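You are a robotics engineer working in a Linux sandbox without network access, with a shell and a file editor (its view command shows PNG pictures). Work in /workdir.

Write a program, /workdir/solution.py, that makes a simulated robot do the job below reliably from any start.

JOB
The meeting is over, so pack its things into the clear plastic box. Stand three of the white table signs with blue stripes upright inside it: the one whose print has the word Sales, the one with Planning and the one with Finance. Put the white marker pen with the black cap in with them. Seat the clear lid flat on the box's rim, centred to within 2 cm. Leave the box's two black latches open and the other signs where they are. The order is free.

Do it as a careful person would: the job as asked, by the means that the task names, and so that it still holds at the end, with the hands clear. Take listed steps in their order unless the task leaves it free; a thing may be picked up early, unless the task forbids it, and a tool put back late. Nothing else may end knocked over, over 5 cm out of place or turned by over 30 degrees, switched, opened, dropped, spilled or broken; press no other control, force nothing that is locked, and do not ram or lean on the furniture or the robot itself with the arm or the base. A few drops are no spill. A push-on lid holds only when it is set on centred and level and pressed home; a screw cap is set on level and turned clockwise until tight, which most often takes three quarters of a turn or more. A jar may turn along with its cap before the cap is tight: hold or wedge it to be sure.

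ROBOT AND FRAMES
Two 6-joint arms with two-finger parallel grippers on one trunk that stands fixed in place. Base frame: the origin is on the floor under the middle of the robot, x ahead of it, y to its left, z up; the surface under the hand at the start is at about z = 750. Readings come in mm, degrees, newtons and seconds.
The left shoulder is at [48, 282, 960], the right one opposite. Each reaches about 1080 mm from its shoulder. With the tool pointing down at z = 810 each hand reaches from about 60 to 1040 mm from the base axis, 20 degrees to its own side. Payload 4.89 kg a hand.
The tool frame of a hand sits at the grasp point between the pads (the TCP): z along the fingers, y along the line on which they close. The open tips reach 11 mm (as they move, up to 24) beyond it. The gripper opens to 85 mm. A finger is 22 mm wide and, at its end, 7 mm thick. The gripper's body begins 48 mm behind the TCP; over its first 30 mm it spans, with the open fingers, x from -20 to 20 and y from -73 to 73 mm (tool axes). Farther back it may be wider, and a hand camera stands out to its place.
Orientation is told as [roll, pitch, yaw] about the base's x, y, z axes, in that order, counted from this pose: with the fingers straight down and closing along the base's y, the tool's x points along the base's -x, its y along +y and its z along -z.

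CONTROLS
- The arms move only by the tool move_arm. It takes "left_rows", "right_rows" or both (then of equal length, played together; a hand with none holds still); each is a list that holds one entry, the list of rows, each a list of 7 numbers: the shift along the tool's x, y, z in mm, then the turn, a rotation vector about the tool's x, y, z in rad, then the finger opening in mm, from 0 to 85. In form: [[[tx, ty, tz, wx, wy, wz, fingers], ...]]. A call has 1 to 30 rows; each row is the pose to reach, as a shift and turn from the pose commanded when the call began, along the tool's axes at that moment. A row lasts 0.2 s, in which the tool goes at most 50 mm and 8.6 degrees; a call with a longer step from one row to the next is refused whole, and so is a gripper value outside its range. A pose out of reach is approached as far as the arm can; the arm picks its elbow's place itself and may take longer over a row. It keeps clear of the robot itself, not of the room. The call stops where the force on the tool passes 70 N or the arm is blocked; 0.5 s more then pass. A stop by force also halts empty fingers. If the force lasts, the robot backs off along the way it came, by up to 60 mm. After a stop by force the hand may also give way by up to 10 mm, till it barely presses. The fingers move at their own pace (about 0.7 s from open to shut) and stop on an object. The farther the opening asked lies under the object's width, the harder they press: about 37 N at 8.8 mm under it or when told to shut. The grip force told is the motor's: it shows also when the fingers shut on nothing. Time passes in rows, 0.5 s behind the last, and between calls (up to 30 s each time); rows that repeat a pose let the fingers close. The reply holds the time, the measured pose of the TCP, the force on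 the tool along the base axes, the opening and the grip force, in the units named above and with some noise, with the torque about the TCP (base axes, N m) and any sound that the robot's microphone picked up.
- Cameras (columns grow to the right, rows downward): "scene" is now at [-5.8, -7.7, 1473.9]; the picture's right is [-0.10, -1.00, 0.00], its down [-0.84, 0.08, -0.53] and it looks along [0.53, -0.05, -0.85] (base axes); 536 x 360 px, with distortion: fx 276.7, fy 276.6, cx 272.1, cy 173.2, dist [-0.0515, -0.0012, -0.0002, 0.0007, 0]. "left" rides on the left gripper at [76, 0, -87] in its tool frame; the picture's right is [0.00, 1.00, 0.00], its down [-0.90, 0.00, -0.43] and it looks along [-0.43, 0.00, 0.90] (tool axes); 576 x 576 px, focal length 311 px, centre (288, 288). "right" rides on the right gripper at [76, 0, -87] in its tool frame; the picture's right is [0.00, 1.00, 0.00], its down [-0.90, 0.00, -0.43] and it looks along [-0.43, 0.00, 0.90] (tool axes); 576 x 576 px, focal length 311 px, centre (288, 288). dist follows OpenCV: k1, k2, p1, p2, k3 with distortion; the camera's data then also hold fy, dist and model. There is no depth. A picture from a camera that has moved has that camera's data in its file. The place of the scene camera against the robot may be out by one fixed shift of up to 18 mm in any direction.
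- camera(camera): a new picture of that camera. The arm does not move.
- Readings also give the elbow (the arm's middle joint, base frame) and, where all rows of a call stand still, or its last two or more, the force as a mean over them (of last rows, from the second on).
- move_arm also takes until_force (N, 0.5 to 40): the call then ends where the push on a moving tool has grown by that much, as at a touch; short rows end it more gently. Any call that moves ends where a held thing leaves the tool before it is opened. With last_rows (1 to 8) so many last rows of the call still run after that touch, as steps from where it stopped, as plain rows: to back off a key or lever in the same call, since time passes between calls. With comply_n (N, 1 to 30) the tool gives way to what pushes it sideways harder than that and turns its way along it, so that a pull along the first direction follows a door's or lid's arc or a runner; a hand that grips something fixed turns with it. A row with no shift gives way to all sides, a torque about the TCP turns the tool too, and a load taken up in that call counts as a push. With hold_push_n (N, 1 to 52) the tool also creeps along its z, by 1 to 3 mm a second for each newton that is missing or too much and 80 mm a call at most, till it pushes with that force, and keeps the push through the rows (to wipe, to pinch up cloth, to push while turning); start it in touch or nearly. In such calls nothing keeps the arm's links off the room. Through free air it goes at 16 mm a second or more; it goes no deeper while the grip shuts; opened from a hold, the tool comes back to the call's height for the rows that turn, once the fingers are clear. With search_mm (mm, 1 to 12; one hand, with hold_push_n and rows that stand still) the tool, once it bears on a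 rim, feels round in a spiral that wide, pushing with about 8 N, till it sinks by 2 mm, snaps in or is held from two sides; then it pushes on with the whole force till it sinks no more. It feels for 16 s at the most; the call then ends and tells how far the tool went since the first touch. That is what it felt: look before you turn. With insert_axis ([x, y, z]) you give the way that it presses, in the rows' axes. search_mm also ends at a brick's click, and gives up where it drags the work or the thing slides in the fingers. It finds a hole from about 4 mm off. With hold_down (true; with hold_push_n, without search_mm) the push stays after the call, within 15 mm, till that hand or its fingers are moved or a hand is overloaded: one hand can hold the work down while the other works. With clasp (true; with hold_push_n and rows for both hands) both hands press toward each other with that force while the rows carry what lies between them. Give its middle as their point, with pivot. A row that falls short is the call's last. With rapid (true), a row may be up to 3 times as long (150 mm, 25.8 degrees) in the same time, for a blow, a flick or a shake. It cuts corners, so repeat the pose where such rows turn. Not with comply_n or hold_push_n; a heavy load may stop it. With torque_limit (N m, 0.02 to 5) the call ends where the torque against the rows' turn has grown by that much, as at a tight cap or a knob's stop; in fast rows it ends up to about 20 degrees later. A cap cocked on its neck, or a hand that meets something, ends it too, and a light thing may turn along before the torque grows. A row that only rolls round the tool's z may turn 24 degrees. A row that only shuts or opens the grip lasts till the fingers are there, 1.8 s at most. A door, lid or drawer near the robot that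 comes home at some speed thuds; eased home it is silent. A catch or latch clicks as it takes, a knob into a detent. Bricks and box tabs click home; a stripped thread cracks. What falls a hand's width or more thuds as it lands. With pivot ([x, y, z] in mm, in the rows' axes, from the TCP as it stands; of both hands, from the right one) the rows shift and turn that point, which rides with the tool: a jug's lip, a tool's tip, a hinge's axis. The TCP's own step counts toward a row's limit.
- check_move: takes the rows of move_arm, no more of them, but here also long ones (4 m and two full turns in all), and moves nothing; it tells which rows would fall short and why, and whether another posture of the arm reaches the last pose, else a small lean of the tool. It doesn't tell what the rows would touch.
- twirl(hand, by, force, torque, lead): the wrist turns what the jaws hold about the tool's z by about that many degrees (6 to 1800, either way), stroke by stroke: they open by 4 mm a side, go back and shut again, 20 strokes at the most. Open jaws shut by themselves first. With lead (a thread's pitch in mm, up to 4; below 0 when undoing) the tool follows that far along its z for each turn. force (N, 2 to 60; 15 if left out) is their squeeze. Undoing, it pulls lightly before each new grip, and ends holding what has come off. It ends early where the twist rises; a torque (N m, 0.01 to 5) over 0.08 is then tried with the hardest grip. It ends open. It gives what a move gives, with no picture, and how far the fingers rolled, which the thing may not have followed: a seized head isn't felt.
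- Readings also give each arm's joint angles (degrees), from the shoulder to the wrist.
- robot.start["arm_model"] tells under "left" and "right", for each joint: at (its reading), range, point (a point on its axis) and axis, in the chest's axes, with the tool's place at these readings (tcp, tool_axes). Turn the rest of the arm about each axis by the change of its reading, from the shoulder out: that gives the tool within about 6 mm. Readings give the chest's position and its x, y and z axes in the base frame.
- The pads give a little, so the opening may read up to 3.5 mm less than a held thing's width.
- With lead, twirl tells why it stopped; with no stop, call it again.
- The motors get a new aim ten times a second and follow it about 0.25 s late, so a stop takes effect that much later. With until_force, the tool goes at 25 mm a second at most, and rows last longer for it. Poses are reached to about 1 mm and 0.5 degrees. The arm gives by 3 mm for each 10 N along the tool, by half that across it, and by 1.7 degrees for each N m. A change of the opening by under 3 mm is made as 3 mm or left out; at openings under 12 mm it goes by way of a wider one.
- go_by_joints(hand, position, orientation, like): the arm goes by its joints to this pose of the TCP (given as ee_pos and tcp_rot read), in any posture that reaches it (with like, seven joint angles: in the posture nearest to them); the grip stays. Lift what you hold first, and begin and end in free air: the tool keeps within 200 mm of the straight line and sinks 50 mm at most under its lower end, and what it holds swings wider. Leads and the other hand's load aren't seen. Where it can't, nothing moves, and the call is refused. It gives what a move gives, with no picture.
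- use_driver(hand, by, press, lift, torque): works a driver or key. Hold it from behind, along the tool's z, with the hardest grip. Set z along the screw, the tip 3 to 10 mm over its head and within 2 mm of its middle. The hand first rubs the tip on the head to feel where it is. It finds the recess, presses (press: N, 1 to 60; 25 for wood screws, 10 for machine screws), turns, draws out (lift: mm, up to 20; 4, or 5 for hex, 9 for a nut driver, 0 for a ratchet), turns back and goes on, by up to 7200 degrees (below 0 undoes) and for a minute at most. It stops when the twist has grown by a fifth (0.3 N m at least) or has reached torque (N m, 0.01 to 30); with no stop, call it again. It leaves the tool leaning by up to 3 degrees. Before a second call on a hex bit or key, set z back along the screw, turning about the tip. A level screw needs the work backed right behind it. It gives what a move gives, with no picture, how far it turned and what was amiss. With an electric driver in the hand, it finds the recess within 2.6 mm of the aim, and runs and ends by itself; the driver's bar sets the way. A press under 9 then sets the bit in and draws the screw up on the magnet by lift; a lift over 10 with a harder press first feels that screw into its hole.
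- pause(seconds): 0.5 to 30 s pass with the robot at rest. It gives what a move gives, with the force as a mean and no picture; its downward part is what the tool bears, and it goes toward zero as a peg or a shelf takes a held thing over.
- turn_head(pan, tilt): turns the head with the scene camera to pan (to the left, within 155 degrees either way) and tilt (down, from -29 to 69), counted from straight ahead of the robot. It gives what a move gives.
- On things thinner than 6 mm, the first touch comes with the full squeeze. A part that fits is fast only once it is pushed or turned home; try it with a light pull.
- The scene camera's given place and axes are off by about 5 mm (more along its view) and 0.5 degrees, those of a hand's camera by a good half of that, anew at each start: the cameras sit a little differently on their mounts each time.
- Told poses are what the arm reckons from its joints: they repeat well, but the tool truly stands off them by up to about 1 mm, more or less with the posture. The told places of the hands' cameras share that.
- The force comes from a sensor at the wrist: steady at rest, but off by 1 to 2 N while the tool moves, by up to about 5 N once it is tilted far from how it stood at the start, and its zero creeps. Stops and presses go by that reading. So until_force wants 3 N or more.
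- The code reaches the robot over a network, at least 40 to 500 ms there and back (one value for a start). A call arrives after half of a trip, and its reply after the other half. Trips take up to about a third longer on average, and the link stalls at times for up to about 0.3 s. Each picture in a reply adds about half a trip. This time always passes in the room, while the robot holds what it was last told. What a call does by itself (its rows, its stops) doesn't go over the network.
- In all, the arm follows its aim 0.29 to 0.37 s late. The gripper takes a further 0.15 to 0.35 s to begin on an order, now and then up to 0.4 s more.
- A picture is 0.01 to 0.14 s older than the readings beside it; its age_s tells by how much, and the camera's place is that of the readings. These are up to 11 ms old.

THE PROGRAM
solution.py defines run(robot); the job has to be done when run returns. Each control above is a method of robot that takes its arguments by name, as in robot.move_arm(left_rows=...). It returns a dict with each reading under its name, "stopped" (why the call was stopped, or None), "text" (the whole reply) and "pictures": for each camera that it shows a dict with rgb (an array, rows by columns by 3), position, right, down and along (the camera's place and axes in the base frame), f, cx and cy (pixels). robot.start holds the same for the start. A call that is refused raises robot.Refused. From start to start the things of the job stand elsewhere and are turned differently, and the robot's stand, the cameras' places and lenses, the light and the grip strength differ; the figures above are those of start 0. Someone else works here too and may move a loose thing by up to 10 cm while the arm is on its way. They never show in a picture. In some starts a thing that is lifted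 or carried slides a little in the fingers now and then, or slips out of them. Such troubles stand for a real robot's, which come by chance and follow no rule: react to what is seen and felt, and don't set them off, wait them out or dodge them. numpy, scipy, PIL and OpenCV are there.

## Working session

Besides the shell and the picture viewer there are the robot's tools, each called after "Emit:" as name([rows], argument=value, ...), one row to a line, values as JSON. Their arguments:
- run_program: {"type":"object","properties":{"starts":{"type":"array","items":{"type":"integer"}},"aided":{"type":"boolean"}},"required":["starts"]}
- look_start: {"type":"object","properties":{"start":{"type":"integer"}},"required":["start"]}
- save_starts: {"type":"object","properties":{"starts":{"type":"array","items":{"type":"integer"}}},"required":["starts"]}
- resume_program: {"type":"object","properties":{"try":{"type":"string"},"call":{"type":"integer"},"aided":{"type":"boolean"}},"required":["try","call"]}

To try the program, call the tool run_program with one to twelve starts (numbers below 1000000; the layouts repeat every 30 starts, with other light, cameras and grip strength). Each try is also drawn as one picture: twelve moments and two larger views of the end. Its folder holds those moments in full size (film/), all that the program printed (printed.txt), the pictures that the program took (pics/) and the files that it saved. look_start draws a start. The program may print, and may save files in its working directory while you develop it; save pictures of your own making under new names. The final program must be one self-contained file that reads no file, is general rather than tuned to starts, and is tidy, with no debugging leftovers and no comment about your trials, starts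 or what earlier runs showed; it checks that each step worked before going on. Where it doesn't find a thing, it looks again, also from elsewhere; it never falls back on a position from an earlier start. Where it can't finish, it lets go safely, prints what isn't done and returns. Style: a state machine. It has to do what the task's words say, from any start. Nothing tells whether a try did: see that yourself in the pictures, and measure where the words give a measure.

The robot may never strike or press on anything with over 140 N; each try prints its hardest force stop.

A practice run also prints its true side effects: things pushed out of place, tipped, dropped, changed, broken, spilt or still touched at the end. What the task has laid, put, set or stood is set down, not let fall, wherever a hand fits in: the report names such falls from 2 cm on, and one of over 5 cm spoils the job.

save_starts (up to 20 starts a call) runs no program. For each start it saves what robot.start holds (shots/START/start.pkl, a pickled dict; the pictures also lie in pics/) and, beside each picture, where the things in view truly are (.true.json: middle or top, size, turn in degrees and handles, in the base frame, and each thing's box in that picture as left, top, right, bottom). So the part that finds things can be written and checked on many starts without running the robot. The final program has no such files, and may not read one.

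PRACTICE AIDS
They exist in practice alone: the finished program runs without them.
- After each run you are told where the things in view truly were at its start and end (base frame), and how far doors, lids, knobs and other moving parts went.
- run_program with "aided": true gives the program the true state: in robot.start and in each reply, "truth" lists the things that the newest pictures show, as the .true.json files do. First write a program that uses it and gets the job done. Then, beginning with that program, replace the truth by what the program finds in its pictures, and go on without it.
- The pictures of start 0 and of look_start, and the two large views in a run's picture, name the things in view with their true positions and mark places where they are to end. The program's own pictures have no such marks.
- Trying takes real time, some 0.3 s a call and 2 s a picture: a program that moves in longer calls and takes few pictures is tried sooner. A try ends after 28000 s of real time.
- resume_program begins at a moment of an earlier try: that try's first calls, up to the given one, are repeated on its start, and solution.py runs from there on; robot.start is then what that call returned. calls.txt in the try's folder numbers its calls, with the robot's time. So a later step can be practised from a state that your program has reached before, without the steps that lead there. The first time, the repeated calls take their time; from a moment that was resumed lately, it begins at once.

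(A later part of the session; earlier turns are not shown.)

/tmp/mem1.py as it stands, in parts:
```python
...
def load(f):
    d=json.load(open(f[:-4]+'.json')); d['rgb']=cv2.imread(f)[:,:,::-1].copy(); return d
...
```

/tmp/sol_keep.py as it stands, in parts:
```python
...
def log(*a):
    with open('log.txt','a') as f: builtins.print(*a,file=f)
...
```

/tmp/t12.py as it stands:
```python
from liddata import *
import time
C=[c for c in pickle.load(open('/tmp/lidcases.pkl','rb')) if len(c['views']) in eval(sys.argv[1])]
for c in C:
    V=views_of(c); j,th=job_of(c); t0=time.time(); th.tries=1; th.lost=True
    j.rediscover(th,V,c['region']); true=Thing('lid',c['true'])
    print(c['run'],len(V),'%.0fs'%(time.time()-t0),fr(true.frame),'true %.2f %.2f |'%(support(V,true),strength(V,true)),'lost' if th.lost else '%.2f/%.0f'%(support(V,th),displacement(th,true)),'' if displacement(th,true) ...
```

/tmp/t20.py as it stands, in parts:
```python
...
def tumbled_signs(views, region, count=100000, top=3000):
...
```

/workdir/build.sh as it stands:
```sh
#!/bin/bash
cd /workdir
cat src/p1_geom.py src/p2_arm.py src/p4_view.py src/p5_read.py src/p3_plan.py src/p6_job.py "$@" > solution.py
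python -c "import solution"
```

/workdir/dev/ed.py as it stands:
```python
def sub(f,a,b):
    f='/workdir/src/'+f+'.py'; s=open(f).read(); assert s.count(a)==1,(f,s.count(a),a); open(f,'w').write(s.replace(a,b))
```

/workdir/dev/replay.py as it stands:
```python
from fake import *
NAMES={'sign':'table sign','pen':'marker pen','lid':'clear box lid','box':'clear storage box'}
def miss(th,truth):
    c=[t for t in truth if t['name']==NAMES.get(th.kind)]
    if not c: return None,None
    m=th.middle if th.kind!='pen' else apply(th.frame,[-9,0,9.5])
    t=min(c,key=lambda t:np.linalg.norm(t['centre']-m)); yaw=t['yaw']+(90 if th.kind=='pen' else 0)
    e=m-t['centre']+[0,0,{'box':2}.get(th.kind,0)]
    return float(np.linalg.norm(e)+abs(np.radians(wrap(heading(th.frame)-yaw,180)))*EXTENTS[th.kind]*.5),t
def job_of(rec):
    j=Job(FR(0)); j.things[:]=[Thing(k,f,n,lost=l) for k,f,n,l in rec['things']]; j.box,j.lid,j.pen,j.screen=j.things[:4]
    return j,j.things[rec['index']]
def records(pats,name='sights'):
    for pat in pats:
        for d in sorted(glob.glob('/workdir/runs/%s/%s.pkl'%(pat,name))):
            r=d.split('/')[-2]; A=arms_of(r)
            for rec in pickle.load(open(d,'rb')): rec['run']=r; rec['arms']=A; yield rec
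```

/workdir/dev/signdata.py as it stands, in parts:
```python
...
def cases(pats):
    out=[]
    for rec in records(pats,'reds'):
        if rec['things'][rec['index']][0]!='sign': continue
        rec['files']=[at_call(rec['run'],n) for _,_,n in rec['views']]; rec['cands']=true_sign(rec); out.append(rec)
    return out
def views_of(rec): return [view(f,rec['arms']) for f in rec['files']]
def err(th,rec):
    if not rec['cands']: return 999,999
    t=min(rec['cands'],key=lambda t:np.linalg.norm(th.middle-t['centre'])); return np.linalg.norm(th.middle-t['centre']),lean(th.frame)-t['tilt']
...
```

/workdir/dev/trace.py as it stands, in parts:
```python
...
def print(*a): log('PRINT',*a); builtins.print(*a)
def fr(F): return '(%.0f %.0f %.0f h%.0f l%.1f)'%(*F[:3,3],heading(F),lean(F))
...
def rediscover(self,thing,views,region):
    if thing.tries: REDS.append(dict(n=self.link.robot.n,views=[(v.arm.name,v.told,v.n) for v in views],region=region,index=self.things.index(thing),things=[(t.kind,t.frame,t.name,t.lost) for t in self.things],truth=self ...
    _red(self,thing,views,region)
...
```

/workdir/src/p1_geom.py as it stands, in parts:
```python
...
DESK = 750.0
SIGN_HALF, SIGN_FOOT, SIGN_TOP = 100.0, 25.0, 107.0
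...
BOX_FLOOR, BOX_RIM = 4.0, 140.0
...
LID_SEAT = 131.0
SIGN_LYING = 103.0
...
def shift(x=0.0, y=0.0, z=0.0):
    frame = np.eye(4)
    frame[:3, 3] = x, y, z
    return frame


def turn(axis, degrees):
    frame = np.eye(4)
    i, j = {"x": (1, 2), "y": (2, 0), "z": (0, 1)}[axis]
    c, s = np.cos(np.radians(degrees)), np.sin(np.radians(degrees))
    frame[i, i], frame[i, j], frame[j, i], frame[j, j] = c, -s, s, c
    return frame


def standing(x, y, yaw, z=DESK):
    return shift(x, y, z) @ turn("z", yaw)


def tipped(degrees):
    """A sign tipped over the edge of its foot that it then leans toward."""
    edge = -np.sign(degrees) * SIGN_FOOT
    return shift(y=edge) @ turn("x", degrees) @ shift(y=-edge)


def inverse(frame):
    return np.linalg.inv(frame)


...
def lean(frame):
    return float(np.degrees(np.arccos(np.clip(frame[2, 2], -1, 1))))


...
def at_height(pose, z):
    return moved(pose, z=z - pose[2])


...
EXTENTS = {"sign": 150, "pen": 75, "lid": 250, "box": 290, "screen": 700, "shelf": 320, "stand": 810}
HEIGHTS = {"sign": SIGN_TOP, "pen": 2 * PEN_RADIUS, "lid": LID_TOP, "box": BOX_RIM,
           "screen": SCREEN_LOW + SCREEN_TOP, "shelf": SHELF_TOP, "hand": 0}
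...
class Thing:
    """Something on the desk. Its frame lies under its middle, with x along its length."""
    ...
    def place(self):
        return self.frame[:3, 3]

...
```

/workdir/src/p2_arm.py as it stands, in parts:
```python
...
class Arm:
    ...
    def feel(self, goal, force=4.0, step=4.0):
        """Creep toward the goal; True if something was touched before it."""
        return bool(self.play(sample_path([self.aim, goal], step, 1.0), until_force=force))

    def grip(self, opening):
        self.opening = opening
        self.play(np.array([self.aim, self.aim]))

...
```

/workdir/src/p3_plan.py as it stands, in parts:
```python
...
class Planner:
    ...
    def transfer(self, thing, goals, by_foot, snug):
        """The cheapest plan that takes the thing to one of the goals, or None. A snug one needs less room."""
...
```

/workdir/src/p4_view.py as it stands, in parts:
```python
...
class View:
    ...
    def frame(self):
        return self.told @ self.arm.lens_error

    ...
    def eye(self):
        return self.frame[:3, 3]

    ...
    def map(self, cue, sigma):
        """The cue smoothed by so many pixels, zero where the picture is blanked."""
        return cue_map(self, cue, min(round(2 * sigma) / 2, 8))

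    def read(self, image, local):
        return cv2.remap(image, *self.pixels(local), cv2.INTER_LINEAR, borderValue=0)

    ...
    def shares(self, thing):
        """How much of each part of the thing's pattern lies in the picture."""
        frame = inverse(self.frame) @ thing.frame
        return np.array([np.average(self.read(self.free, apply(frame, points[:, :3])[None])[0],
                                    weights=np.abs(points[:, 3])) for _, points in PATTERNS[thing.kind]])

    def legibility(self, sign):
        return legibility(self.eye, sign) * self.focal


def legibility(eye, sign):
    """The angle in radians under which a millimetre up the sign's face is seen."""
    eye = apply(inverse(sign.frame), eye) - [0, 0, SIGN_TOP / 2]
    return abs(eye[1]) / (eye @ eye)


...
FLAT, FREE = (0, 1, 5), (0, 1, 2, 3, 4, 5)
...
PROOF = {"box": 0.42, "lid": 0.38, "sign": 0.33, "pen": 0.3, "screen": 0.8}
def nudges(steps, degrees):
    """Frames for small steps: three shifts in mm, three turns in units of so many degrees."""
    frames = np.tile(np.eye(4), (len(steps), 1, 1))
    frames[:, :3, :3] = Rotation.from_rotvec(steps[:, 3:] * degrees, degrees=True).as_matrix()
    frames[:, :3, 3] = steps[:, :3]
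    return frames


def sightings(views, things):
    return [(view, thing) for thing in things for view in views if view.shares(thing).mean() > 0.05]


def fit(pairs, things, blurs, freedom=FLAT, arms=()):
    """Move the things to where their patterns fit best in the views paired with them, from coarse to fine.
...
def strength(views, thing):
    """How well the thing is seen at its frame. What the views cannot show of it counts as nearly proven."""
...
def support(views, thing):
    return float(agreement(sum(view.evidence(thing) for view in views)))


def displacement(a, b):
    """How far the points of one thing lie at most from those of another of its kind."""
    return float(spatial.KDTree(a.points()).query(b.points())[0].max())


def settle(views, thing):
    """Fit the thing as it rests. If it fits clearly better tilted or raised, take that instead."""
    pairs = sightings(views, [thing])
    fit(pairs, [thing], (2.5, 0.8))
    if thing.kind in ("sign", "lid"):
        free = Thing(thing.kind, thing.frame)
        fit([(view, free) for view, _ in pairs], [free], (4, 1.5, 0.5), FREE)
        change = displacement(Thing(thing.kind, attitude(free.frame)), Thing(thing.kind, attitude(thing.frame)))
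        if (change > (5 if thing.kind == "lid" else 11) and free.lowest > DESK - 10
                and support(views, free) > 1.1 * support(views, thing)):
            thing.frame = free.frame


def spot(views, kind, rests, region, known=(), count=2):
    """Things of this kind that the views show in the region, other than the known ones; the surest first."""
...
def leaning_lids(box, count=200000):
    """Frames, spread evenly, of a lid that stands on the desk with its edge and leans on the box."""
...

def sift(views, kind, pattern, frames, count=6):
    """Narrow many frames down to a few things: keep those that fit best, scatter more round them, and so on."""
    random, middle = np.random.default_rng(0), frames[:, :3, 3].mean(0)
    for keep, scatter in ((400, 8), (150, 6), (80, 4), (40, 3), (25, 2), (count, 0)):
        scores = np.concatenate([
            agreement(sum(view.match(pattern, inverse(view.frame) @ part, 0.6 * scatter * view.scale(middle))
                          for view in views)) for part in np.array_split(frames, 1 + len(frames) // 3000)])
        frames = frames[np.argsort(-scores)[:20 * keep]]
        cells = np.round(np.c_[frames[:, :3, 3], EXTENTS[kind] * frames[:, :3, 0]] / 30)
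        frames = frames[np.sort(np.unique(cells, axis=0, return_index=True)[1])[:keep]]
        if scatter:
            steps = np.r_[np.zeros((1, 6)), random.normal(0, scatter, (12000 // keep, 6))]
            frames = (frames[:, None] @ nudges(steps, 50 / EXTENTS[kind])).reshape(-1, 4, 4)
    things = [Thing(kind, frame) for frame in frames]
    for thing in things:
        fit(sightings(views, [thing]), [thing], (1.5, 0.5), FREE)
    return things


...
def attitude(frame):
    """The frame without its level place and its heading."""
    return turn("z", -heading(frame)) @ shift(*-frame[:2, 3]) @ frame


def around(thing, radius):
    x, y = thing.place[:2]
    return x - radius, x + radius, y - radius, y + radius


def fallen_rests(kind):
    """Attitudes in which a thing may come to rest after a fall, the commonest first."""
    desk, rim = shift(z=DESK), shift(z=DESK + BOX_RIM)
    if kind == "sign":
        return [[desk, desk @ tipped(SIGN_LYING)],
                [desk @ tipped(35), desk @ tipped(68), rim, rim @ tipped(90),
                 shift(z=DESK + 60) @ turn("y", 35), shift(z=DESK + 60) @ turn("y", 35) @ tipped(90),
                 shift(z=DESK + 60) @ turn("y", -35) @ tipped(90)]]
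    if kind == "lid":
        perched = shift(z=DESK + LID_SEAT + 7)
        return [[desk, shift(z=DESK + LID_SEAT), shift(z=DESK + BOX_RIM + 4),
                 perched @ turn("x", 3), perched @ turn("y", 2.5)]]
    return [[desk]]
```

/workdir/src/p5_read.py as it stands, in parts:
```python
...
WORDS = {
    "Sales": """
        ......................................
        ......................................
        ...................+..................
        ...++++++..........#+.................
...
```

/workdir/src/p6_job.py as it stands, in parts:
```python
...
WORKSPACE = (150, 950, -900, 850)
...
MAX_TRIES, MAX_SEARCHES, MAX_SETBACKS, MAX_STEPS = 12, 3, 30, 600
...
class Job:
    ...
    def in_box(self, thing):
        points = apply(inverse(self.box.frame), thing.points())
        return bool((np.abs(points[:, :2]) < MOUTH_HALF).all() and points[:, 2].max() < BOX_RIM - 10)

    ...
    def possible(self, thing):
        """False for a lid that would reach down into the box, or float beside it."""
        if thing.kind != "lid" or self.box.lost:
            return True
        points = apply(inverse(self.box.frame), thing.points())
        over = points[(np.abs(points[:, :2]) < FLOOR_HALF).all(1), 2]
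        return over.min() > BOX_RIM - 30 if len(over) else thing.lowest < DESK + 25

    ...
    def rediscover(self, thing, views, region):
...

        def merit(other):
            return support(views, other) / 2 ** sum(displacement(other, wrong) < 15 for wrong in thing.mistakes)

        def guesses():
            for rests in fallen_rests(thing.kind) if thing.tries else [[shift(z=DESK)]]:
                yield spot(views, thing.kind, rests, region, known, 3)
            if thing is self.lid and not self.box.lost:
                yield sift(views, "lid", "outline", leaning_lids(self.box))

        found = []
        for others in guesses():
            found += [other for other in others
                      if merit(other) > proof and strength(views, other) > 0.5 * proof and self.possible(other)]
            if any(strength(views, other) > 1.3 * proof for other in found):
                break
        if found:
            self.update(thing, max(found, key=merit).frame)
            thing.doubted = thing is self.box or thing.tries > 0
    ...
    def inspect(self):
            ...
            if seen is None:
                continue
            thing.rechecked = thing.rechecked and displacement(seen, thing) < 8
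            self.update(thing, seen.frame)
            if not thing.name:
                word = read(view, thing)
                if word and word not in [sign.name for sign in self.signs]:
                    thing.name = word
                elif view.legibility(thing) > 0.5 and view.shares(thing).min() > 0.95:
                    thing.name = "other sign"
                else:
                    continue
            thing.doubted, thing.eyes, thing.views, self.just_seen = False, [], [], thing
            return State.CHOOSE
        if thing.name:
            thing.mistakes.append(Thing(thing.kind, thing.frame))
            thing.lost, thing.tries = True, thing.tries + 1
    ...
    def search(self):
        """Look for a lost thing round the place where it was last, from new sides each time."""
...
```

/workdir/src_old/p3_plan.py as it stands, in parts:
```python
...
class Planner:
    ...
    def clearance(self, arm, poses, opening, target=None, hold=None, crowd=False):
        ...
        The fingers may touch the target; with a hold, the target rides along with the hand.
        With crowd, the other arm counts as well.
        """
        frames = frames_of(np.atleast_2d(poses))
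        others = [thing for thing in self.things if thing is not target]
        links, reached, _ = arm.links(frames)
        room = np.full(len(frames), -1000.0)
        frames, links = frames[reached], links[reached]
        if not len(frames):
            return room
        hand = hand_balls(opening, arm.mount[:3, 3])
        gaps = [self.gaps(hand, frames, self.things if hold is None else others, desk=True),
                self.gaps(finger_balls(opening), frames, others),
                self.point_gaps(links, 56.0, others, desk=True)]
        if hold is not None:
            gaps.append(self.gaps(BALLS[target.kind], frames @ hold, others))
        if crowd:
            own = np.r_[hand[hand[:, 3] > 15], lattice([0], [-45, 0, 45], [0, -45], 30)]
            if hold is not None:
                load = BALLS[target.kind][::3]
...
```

```bash
cd /workdir && cat > /tmp/e4.py <<'EOF'
from ed import sub
V='p4_view'; J='p6_job'
sub(V,'''    """Fit the thing as it rests. If it fits clearly better tilted or raised, take that instead."""
    pairs = sightings(views, [thing])
    fit(pairs, [thing], (2.5, 0.8))
    if thing.kind in ("sign", "lid"):
        free = Thing(thing.kind, thing.frame)
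        fit([(view, free) for view, _ in pairs], [free], (4, 1.5, 0.5), FREE)
        change = displacement(Thing(thing.kind, attitude(free.frame)), Thing(thing.kind, attitude(thing.frame)))
        if (change > (5 if thing.kind == "lid" else 11) and free.lowest > DESK - 10
                and support(views, free) > 1.1 * support(views, thing)):
            thing.frame = free.frame
''','''    """Fit the thing as it rests. If the lid fits clearly better tilted or raised, take that instead."""
    pairs = sightings(views, [thing])
    fit(pairs, [thing], (2.5, 0.8))
    if thing.kind == "lid":
        free = Thing("lid", thing.frame)
        fit([(view, free) for view, _ in pairs], [free], (4, 1.5, 0.5), FREE)
        change = displacement(Thing("lid", attitude(free.frame)), Thing("lid", attitude(thing.frame)))
        if change > 5 and free.lowest > DESK - 10 and support(views, free) > 1.1 * support(views, thing):
            thing.frame = free.frame
''')
sub(V,'''def sift(views''','''def tumbled_signs(views, region, count=100000):
    """Frames of a sign in any attitude that has a stripe where two or more of the views show violet."""
    grid = np.float32(np.mgrid[region[0]:region[1]:5, region[2]:region[3]:5, DESK + 3:DESK + 230:5])
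    grid = np.moveaxis(grid, 0, -1).reshape(-1, grid.shape[-1], 3)
    violet = np.sort([view.read(view.map("violet", 1.5), (grid - np.float32(view.eye)) @ np.float32(view.frame[:3, :3]))
                      for view in views], 0)
    points = grid.reshape(-1, 3)[np.argsort(-(violet[-2] + 0.5 * violet[:-2].clip(0).sum(0)).ravel())[:3000]]
    random = np.random.default_rng(0)
    a, b = points[random.integers(len(points), size=(2, 4 * count))]
    length = np.linalg.norm(b - a, axis=1, keepdims=True)
    chosen = np.flatnonzero((length > 90) & (length < 2 * SIGN_HALF))[:count]
    a, b, length = a[chosen], b[chosen], length[chosen]
    x = (b - a) / length
    y = np.cross(x, random.normal(size=x.shape))
    y /= np.linalg.norm(y, axis=1, keepdims=True)
    z = np.cross(x, y)
    along = random.uniform(-1, 1, length.shape) * (SIGN_HALF - length / 2)
    frames = np.tile(np.eye(4), (len(x), 1, 1))
    frames[:, :3] = np.stack([x, y, z, (a + b) / 2 + along * x - random.choice([14, 96.5], length.shape) * z], 2)
    return frames


def upended(views, sign):
    """The sign with its top and its foot changed over, which looks much the same."""
    other = Thing("sign", sign.frame @ shift(z=SIGN_TOP + 3.5) @ turn("x", 180))
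    fit(sightings(views, [other]), [other], (1.5, 0.5), FREE if len(views) > 1 else FLAT)
    return other


def sift(views''')
sub(V,'''    random, middle = np.random.default_rng(0), frames[:, :3, 3].mean(0)
''','''    if not len(frames):
        return []
    random, middle, centre = np.random.default_rng(0), frames[:, :3, 3].mean(0), shift(z=HEIGHTS[kind] / 2)
''')
sub(V,'''EXTENTS[kind] * frames[:, :3, 0]] / 30)''','''EXTENTS[kind] * frames[:, :3, 0],
                               HEIGHTS[kind] * frames[:, :3, 2]] / 30)''')
sub(V,'''            frames = (frames[:, None] @ nudges(steps, 50 / EXTENTS[kind])).reshape(-1, 4, 4)
''','''            frames = (frames[:, None] @ (centre @ nudges(steps, 60 / EXTENTS[kind]) @ inverse(centre))).reshape(-1, 4, 4)
''')
sub(V,'''    desk, rim = shift(z=DESK), shift(z=DESK + BOX_RIM)
    if kind == "sign":
        return [[desk, desk @ tipped(SIGN_LYING)],
                [desk @ tipped(35), desk @ tipped(68), rim, rim @ tipped(90),
                 shift(z=DESK + 60) @ turn("y", 35), shift(z=DESK + 60) @ turn("y", 35) @ tipped(90),
                 shift(z=DESK + 60) @ turn("y", -35) @ tipped(90)]]
    if kind == "lid":
        perched = shift(z=DESK + LID_SEAT + 7)
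        return [[desk, shift(z=DESK + LID_SEAT), shift(z=DESK + BOX_RIM + 4),
                 perched @ turn("x", 3), perched @ turn("y", 2.5)]]
    return [[desk]]
''','''    desk = shift(z=DESK)
    if kind == "sign":
        return [desk, desk @ tipped(SIGN_LYING)]
    if kind == "lid":
        perched = shift(z=DESK + LID_SEAT + 7)
        return [desk, shift(z=DESK + LID_SEAT), shift(z=DESK + BOX_RIM + 4),
                perched @ turn("x", 3), perched @ turn("y", 2.5)]
    return [desk]
''')
sub(V,'''"""Attitudes in which a thing may come to rest after a fall, the commonest first."""''','''"""The common attitudes in which a thing comes to rest after a fall."""''')
sub(J,'''        def merit(other):
            return support(views, other) / 2 ** sum(displacement(other, wrong) < 15 for wrong in thing.mistakes)

        def guesses():
            for rests in fallen_rests(thing.kind) if thing.tries else [[shift(z=DESK)]]:
                yield spot(views, thing.kind, rests, region, known, 3)
            if thing is self.lid and not self.box.lost:
                yield sift(views, "lid", "outline", leaning_lids(self.box))

        found = []
        for others in guesses():
            found += [other for other in others
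                      if merit(other) > proof and strength(views, other) > 0.5 * proof and self.possible(other)]
            if any(strength(views, other) > 1.3 * proof for other in found):
                break
        if found:
''','''        plain = spot(views, thing.kind, fallen_rests(thing.kind) if thing.tries else [shift(z=DESK)], region, known, 3)
        askew = []
        if thing is self.lid and not self.box.lost:
            if not any(strength(views, other) > 1.3 * proof and self.possible(other) for other in plain):
                askew = sift(views, "lid", "outline", leaning_lids(self.box))
        elif thing.kind == "sign" and region is not WORKSPACE and len(views) > 1:
            askew = sift(views, "sign", "sign", tumbled_signs(views, region))
            askew += [upended(views, other) for other in askew]

        def merit(other):
            errors = sum(displacement(other, wrong) < 15 for wrong in thing.mistakes)
            return support(views, other) * (1 if other in plain else 0.9) / 2 ** errors

        found = [other for other in plain + askew
                 if merit(other) > proof and strength(views, other) > 0.5 * proof and self.possible(other)]
        if found:
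''')
sub(J,'''        """False for a lid that would reach down into the box, or float beside it."""
        if thing.kind != "lid" or self.box.lost:
            return True
''','''        """False for what would lie in the desk, and for a lid that reaches down into the box or floats beside it."""
        if thing.lowest < DESK - 15:
            return False
        if thing.kind != "lid" or self.box.lost:
            return True
''')
EOF
./py /tmp/e4.py && ./build.sh dev/trace.py && cat > /tmp/t21.py <<'EOF'
from signdata import *
C=pickle.load(open('/tmp/signcases.pkl','rb'))
if len(sys.argv)>1: C=cases(sys.argv[1:])
for i,c in enumerate(C):
    j,th=job_of(c); V=views_of(c); th.tries=1; th.lost=True
    t=time.process_time(); j.rediscover(th,V,c['region'])
    print(i,len(V),'%.1f'%(time.process_time()-t),[x['tilt'] for x in c['cands']][:2],'lost' if th.lost else fr(th.frame)+' sup %.2f str %.2f e %.0f %.0f low %.0f'%(support(V,th),strength(V,th),*err(th,c),th.lowest),flush=True)
EOF
./py /tmp/t21.py > /tmp/o21.txt & ./py /tmp/t12.py '(3,)' | tail -15; wait; cat /tmp/o21.txt
```

```text
032_start1 3 11s (529 -93 837 h63 l23.4) true 1.24 0.53 | 1.26/1 
032_start1 3 6s (585 134 896 h73 l0.2) true 1.52 0.57 | 1.52/0 
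032_start3 3 11s (531 -71 836 h21 l25.5) true 1.15 0.49 | 1.19/1 
032_start4 3 11s (412 -168 836 h48 l25.5) true 1.06 0.48 | 1.06/0 
032_start5 3 11s (438 -143 823 h-9 l28.9) true 2.03 0.70 | 2.03/0 
032_start5 3 6s (506 122 895 h75 l0.2) true 1.66 0.59 | 1.66/0 
032_start5 3 5s (510 130 896 h77 l0.2) true 1.71 0.60 | 1.71/0 
032_start6 3 7s (586 -6 894 h61 l1.7) true 1.41 0.56 | 1.41/0 
032_start6 3 7s (600 44 895 h68 l0.2) true 1.55 0.58 | 1.55/0 
032_start6 3 6s (597 51 895 h69 l0.2) true 1.37 0.55 | 1.37/0 
032_start7 3 12s (559 -212 835 h27 l23.6) true 0.68 0.31 | 0.52/354 MISS (605 107 890 h-90 l1.0)
032_start8 3 6s (530 -260 750 h8 l0.1) true 2.05 0.70 | 2.04/1 
032_start8 3 5s (615 53 894 h81 l1.5) true 1.58 0.58 | 1.57/0 
032_start8 3 5s (617 68 894 h84 l1.5) true 1.37 0.56 | 1.36/0 
032_start8 3 4s (633 148 895 h101 l1.2) true 1.46 0.55 | 1.46/0 
0 3 11.0 [55] (752 22 832 h92 l55.7) sup 0.90 str 0.80 e 2 1 low 750
1 3 13.5 [103, 55] (420 265 774 h-114 l103.0) sup 1.91 str 0.73 e 3 0 low 749
2 3 12.2 [55] (752 21 834 h91 l55.4) sup 0.85 str 0.68 e 2 0 low 752
3 6 20.4 [55] (752 20 833 h91 l55.4) sup 2.30 str 0.69 e 2 0 low 751
4 3 14.6 [0] (628 180 754 h78 l0.0) sup 0.26 str 0.10 e 264 0 low 754
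5 3 14.3 [103] (800 -301 750 h102 l0.0) sup 1.29 str 0.60 e 257 -103 low 750
6 3 12.7 [103] (303 144 750 h118 l0.0) sup 0.76 str 0.67 e 316 -103 low 750
7 3 12.5 [103] (560 197 780 h105 l103.0) sup 1.86 str 0.62 e 257 0 low 754
8 3 12.4 [0] (649 172 754 h78 l0.0) sup 0.40 str 0.22 e 2 0 low 754
9 6 20.5 [0] (647 173 754 h-102 l0.2) sup 1.09 str 0.23 e 1 0 low 754
10 3 14.4 [0] (592 -22 886 h101 l49.3) sup 0.69 str 0.24 e 54 49 low 863
11 3 13.5 [90, 0] (556 95 856 h-128 l90.9) sup 0.97 str 0.54 e 2 1 low 755
12 3 12.4 [0, 90] (567 101 853 h-57 l89.8) sup 1.90 str 0.74 e 1 -0 low 753
13 3 14.0 [90] (566 103 854 h88 l89.6) sup 0.93 str 0.57 e 2 -0 low 754
14 3 11.8 [105] (598 -230 787 h-40 l103.1) sup 1.65 str 0.77 e 4 -2 low 755
15 3 14.5 [81] (504 -163 797 h34 l76.3) sup 1.99 str 0.67 e 3 -5 low 761
16 3 12.9 [110, 81] (266 157 775 h-90 l107.9) sup 1.15 str 0.38 e 4 -2 low 740
17 3 14.1 [81] (511 -153 800 h-151 l80.2) sup 2.05 str 0.68 e 5 -1 low 766
18 6 23.4 [81] (564 -246 821 h-150 l101.6) sup 3.54 str 0.59 e 5 21 low 786
19 3 11.9 [96] (781 -138 847 h-41 l96.1) sup 1.94 str 0.66 e 3 0 low 750
20 3 13.4 [94] (354 -132 766 h-179 l86.4) sup 1.02 str 0.61 e 2 -8 low 741
21 3 13.5 [96] (783 -137 847 h-41 l96.3) sup 1.29 str 0.68 e 2 0 low 749
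22 3 12.4 [0] (809 -123 750 h96 l0.0) sup 1.04 str 0.69 e 1 0 low 750
23 3 11.9 [0] (601 -709 750 h67 l0.0) sup 1.00 str 0.77 e 1 0 low 750
24 3 11.3 [0] (400 -6 750 h79 l0.0) sup 0.86 str 0.66 e 1 0 low 750
25 3 13.6 [100] (732 -226 781 h159 l96.9) sup 1.32 str 0.92 e 2 -3 low 748
```

```bash
cd /workdir && cat > /tmp/e5.py <<'EOF'
from ed import sub
V='p4_view'; J='p6_job'
sub('p1_geom','''    mistakes: list = field(default_factory=list)  # where it was supposed to be, but was not
''','''    vanished_at: tuple = None                     # x and y of the place round which it is searched for
    mistakes: list = field(default_factory=list)  # where it was supposed to be, but was not
''')
sub('p1_geom','''    def points(self):
''','''    def forget_looks(self):
        self.vanished_at, self.eyes, self.views = None, [], []

    def points(self):
''')
sub(J,'''        settle([view], same)
        found = spot([view], thing.kind, [attitude(thing.frame)], around(thing, 115), signs)
        found = [other for other in found + [same] if self.possible(other)]
        for other in sorted(found, key=lambda other: -strength([view], other) - 0.04 * (other is same)):
            word = read(view, other) if thing.name in WORDS else None
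            if word == thing.name if word else strength([alone], other) >= PROOF[thing.kind]:
                return other
        return None
''','''        settle([view, *thing.views], same)
        if thing.kind == "sign" and lean(thing.frame) > 5:
            found = [upended([view, *thing.views], same)]
        else:
            found = spot([view], thing.kind, [attitude(thing.frame)], around(thing, 115), signs)
        merits = {}
        for other in filter(self.possible, found + [same]):
            word = read(view, other) if thing.name in WORDS else None
            if word == thing.name if word else strength([alone], other) >= PROOF[thing.kind]:
                merits[other] = strength([view], other) + 0.04 * (other is same) + 0.12 * bool(word)
        return max(merits, key=merits.get, default=None)
''')
sub(J,'''            thing.doubted, thing.eyes, thing.views, self.just_seen = False, [], [], thing
''','''            thing.forget_looks()
            thing.doubted, self.just_seen = False, thing
''')
sub(J,'''        area = Thing("pen", standing(*thing.place[:2], 0, DESK + 40), eyes=thing.eyes)
        for _ in range(3):
''','''        thing.vanished_at = thing.vanished_at or tuple(thing.middle[:2])
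        area = Thing("pen", standing(*thing.vanished_at, 30 * thing.searches, DESK + 40), eyes=thing.eyes)
        for _ in range(4):
''')
sub(J,'''thing.views, around(thing, 300))''','''thing.views, around(area, 300))''')
sub(J,'''            if thing.lost:
                self.rediscover(thing, views, WORKSPACE)
''','''            if thing.lost:
                thing.forget_looks()
                self.rediscover(thing, views, WORKSPACE)
                thing.searches *= thing.lost
''')
sub(J,'''    def let_go(self):
        """Lower what the hand holds until it rests on something, and open the fingers."""
        arm = self.arm
        start = arm.aim
        arm.feel(at_height(start, DESK + 15))
        arm.load.lost, arm.load.views, arm.load = True, [], None
''','''    def lose_load(self):
        """What the hand held has left it, and has to be searched for from there."""
        thing, self.arm.load = self.arm.load, None
        thing.frame, thing.lost = self.arm.frame @ inverse(self.transfer.grip.hold), True
        thing.forget_looks()

    def let_go(self):
        """Lower what the hand holds until it rests on something, and open the fingers."""
        arm = self.arm
        start = arm.aim
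        arm.feel(at_height(start, DESK + 15))
        self.lose_load()
''')
sub(J,'''            thing, arm.load = arm.load, None
            thing.frame, thing.lost = arm.frame @ inverse(self.transfer.grip.hold), True
            thing.eyes, thing.views = [], []
''','''            self.lose_load()
''')
sub(J,'''                thing.searches *= thing.lost
''','''                thing.searches = MAX_SEARCHES if thing.lost else 0
''')
sub(J,'''            Thing(kind, np.eye(4), kind, lost=True, searches=MAX_SEARCHES) for kind in ("box", "lid", "pen", "screen"))''','''            Thing(kind, np.eye(4), kind, lost=True) for kind in ("box", "lid", "pen", "screen"))''')
EOF
./py /tmp/e5.py && ./build.sh dev/trace.py && cat dev/drop.py && sed -n '/def survey/,/def rediscover/p' src/p6_job.py
```

```text
# ======== practice only: let go of the load on purpose, to exercise the recovery
DROP_P={'sign':0.4,'pen':0.25,'lid':0.3}; DROP_MAX=2
def install(job):
    sp=job.link.robot; rng=np.random.default_rng(int(abs(sum(sp.start['left_ee_pos'])*10+sp.start['pictures']['left']['rgb'].sum()))%2**31)
    st=dict(load=None,left=None,n=0); inner=sp.__getattr__('move_arm')
    def move_arm(**kw):
        arm=job.arm
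        if arm.load is not st['load']:
            st['load']=arm.load; st['left']=None
            if arm.load is not None and st['n']<DROP_MAX and not job.transfer.grip.by_foot and rng.random()<DROP_P[arm.load.kind]: st['left']=int(rng.uniform(6,60))
        key=arm.name+'_rows'
        if st['left'] is None: return inner(**kw)
        rows=[list(r) for r in kw[key][0]]; per=3 if 'until_force' in kw else 1
        if st['left']>=len(rows)/per or rows[0][6]>0: st['left']-=len(rows)//per; return inner(**kw)
        k=st['left']*per; st['left']=None; st['n']+=1; rows=rows[:k+4]
        for r in rows[k:]: r[6]=arm.load_width+12
        r=inner(**{key:[rows]}); log('   DROP',arm.load.name,np.round(r[arm.name+'_ee_pos']).tolist())
        r=dict(inner(**{key:[[[0,0,0,0,0,0,0]]*2]})); r['stopped']='the held thing left the tool'
        return r
    sp.move_arm=move_arm
HOOK.append(install)
    def survey(self):
        """Look over the whole desk with both hands' cameras, for all that is still missing."""
        dx, dy, spin = SURVEY_SHIFTS[self.surveys]
        self.surveys += 1
        views, pads = [], []
        for arm in self.arms:
            pictures, mounts = [], []
            for x, y, pitch, yaw in SURVEY[arm.name]:
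                if self.travel(arm, np.array([x + dx, y + dy, SURVEY_HEIGHT, 0, pitch, yaw + spin])):
                    pictures.append(arm.picture())
                    mounts.append(inverse(arm.frame) @ camera_frame(pictures[-1]))
            if pictures and not arm.lens_steps.any():
                arm.mount = np.mean(mounts, 0)
                pads.append(calibrate(arm, pictures))
            views += [View(picture, arm) for picture in pictures]
        if not views:
            raise Setback("no picture of the desk could be taken")
        if self.screen.lost:
            screen = spot(views, "screen", [shift(z=DESK)], (650, 1050, -200, 250))[0]
            if support(views, screen) < PROOF["screen"]:
                return State.CHOOSE
            self.update(self.screen, screen.frame)
            self.things.append(Thing("shelf", screen.frame @ shift(*SHELF_PLACE)))
        for thing in [self.box, self.lid] + self.contents:
            if thing.lost:
                thing.forget_looks()
                self.rediscover(thing, views, WORKSPACE)
                thing.searches = MAX_SEARCHES if thing.lost else 0
        if len(self.wanted_signs) < len(WORDS):
            known = [sign for sign in self.signs if not sign.lost]
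            self.things += distinct(views, spot(views, "sign", [shift(z=DESK)], WORKSPACE, known, 9), known)
        if len(pads) == len(self.arms):
            plain = [thing for thing in [self.box, self.lid, *self.signs]
                     if not thing.lost and strength(views, thing) > 0.3]
            fit(sightings(views, plain) + pads, plain, (1.5, 0), arms=self.arms)
        return State.CHOOSE

    def rediscover(self, thing, views, region):
```

```bash
cd /workdir && cat > /tmp/ws.py <<'EOF'
import glob,re,numpy as np
own=[];oth=[]
W=['Sales','Planning','Finance']
for d in sorted(glob.glob('runs/0[23][2-9]_start*')):
    try: L=open(d+'/log.txt').read().splitlines()
    except FileNotFoundError: continue
    for i,l in enumerate(L):
        m=re.search(r'sight #\d+ (\S*) ok str (\S+) share (\S+) moved \S+ leg (\S+) \[(.*?)\]',l)
        if not m or float(m[3])<0.97 or float(m[4])<0.5: continue
        s=[float(x) for x in m[5].split()]
        if m[1] in W: own.append((s[W.index(m[1])],d[5:],m[1],float(m[2]),L[i+1][:110]))
        elif 'other' in L[i+1]: oth.append(max(s))
own.sort(); print(len(own)); 
for o in own[:25]: print(o)
print(np.percentile(oth,[0,50,90,100]),len(oth))
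EOF
python /tmp/ws.py
```

```text
325
(0.18, '034_start5', 'Finance', 0.51, '#266-272 t660 cpu1.6 INSPECT Finance (160 132 810 h96 l112.7) sure=1 lost=0 done=0 err [-2.7, -15.3, 33.4] yaw')
(0.28, '034_start5', 'Finance', 0.42, '#283-288 t696 cpu1.5 INSPECT Finance (160 131 810 h97 l112.7) sure=1 lost=0 done=0 err [-2.2, -16.7, 33.4] yaw')
(0.29, '034_start5', 'Finance', 0.42, '#333-338 t823 cpu1.3 INSPECT Finance (161 131 810 h97 l112.7) sure=1 lost=0 done=0 err [-2.1, -16.7, 33.4] yaw')
(0.29, '034_start5', 'Finance', 0.49, '#520-523 t1260 cpu1.5 INSPECT Finance (160 134 810 h96 l112.7) sure=1 lost=0 done=0 err [-2.2, -13.1, 33.4] ya')
(0.32, '034_start5', 'Finance', 0.41, '#386-391 t950 cpu1.3 INSPECT Finance (161 130 810 h97 l112.7) sure=1 lost=0 done=0 err [-1.8, -17.5, 33.4] yaw')
(0.32, '034_start5', 'Finance', 0.42, '#411-416 t1009 cpu1.6 INSPECT Finance (160 130 810 h97 l112.7) sure=1 lost=0 done=0 err [-2.2, -16.2, 33.4] ya')
(0.33, '034_start5', 'Finance', 0.4, '#499-502 t1214 cpu1.5 INSPECT Finance (160 129 810 h96 l112.7) sure=1 lost=0 done=0 err [-2.2, -17.2, 33.4] ya')
(0.33, '034_start5', 'Finance', 0.41, '#454-459 t1112 cpu1.5 INSPECT Finance (161 130 810 h97 l112.7) sure=1 lost=0 done=0 err [-2.1, -16.2, 33.4] ya')
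(0.34, '034_start5', 'Finance', 0.39, '#212-219 t508 cpu3.0 INSPECT Finance (160 158 794 h90 l111.3) sure=1 lost=0 done=0 err [-0.7, 2.9, 18.2] yaw+0')
(0.38, '034_start5', 'Finance', 0.35, '#541-544 t1305 cpu1.7 INSPECT Finance (160 137 810 h95 l112.7) sure=1 lost=0 done=0 err [-2.0, -10.9, 33.4] ya')
(0.38, '034_start5', 'Finance', 0.36, '#562-565 t1350 cpu1.5 INSPECT Finance (160 136 810 h95 l112.7) sure=1 lost=0 done=0 err [-2.1, -11.0, 33.4] ya')
(0.45, '034_start5', 'Planning', 0.36, '#378-383 t930 cpu1.5 INSPECT Planning (416 -260 819 h159 l95.0) sure=1 lost=0 done=0 err [-30.7, -25.3, 44.3] ')
(0.51, '034_start5', 'Planning', 0.46, '#403-406 t985 cpu1.8 INSPECT Planning (438 -249 801 h177 l97.6) sure=1 lost=0 done=0 err [-25.2, -10.1, 23.6] ')
(0.53, '034_start5', 'Planning', 0.49, '#204-207 t478 cpu2.2 INSPECT Planning (525 -166 768 h-134 l24.0) sure=1 lost=0 done=0 err [0.7, 11.9, 6.7] yaw')
(0.61, '034_start5', 'Planning', 0.27, '#263-266 t644 cpu2.0 INSPECT Planning (526 -156 819 h53 l95.0) sure=1 lost=0 done=0 err [35.0, 7.4, 4.3] yaw+2')
(0.67, '034_start4', 'Sales', 0.37, '#386-389 t867 cpu1.4 INSPECT Sales (613 65 830 h-167 l90.0) sure=1 lost=0 done=0 err [30.1, 5.8, 62.5] yaw-1.3')
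(0.7, '034_start5', 'Finance', 0.42, '#180-183 t417 cpu1.3 INSPECT Finance (273 150 794 h-87 l111.3) sure=1 lost=0 done=0 err [12.0, -11.1, 18.2] ya')
(0.76, '034_start6', 'Sales', 0.46, '#343-349 t745 cpu3.0 INSPECT Sales (809 -187 827 h-55 l93.6) sure=1 lost=0 done=0 err [12.1, -38.2, -19.8] yaw')
(0.83, '034_start5', 'Sales', 0.35, '#305-310 t752 cpu1.1 APPROACH  ->TAKE')
(0.87, '034_start1', 'Finance', 0.25, '#547-550 t1111 cpu1.2 INSPECT Finance (521 199 754 h79 l0.0) sure=1 lost=0 done=1 err [-0.6, 0.7, -0.5] yaw-0.')
(0.87, '034_start5', 'Sales', 0.6, '#183-191 t434 cpu2.8 INSPECT Sales (599 -244 788 h-38 l95.9) sure=1 lost=0 done=0 err [4.6, -2.0, 1.2] yaw+0.3')
(0.87, '034_start6', 'Finance', 0.24, '#445-448 t991 cpu1.1 INSPECT Finance (625 163 754 h83 l0.0) sure=1 lost=0 done=1 err [0.2, -2.1, -0.5] yaw+0.3')
(0.88, '034_start5', 'Planning', 0.64, '#406-411 t999 cpu1.2 APPROACH  ')
(0.88, '034_start6', 'Sales', 0.25, '#442-445 t988 cpu1.1 INSPECT Sales (684 144 754 h83 l0.0) sure=1 lost=0 done=1 err [0.6, -1.1, -0.5] yaw+0.4 t')
(0.88, '035_start35', 'Planning', 0.56, '#257-260 t641 cpu1.1 INSPECT Planning (580 140 754 h90 l0.0) doubt=0 lost=0 done=1 err [-0.5, 1.8, -0.5] yaw+0')
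[0.6  0.67 0.7  0.71] 25
```

```bash
cd /workdir && cat > /tmp/e6.py <<'EOF'
from ed import sub
V='p4_view'; J='p6_job'
sub(V,'''        return legibility(self.eye, sign) * self.focal
''','''        return legibility(self.eye, sign) * self.focal

    def readable(self, sign):
        return self.legibility(sign) > 0.5 and self.shares(sign).min() > 0.95
''')
sub(J,'''elif view.legibility(thing) > 0.5 and view.shares(thing).min() > 0.95:''','''elif view.readable(thing):''')
sub(J,'''            word = read(view, other) if thing.name in WORDS else None
            if word == thing.name if word else strength([alone], other) >= PROOF[thing.kind]:
                merits[other] = strength([view], other) + 0.04 * (other is same) + 0.12 * bool(word)
''','''            word, by_word = None, False
            if thing.name in WORDS:
                word = read(view, other)
                by_word = word or (view.readable(other) and not (self.in_box(other) and lean(other.frame) < 5))
            if word == thing.name if by_word else strength([alone], other) >= PROOF[thing.kind]:
                merits[other] = strength([view], other) + 0.04 * (other is same) + 0.12 * bool(word)
''')
EOF
./py /tmp/e6.py && ./build.sh dev/trace.py dev/neardrop.py
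```

```text
(no output)
```

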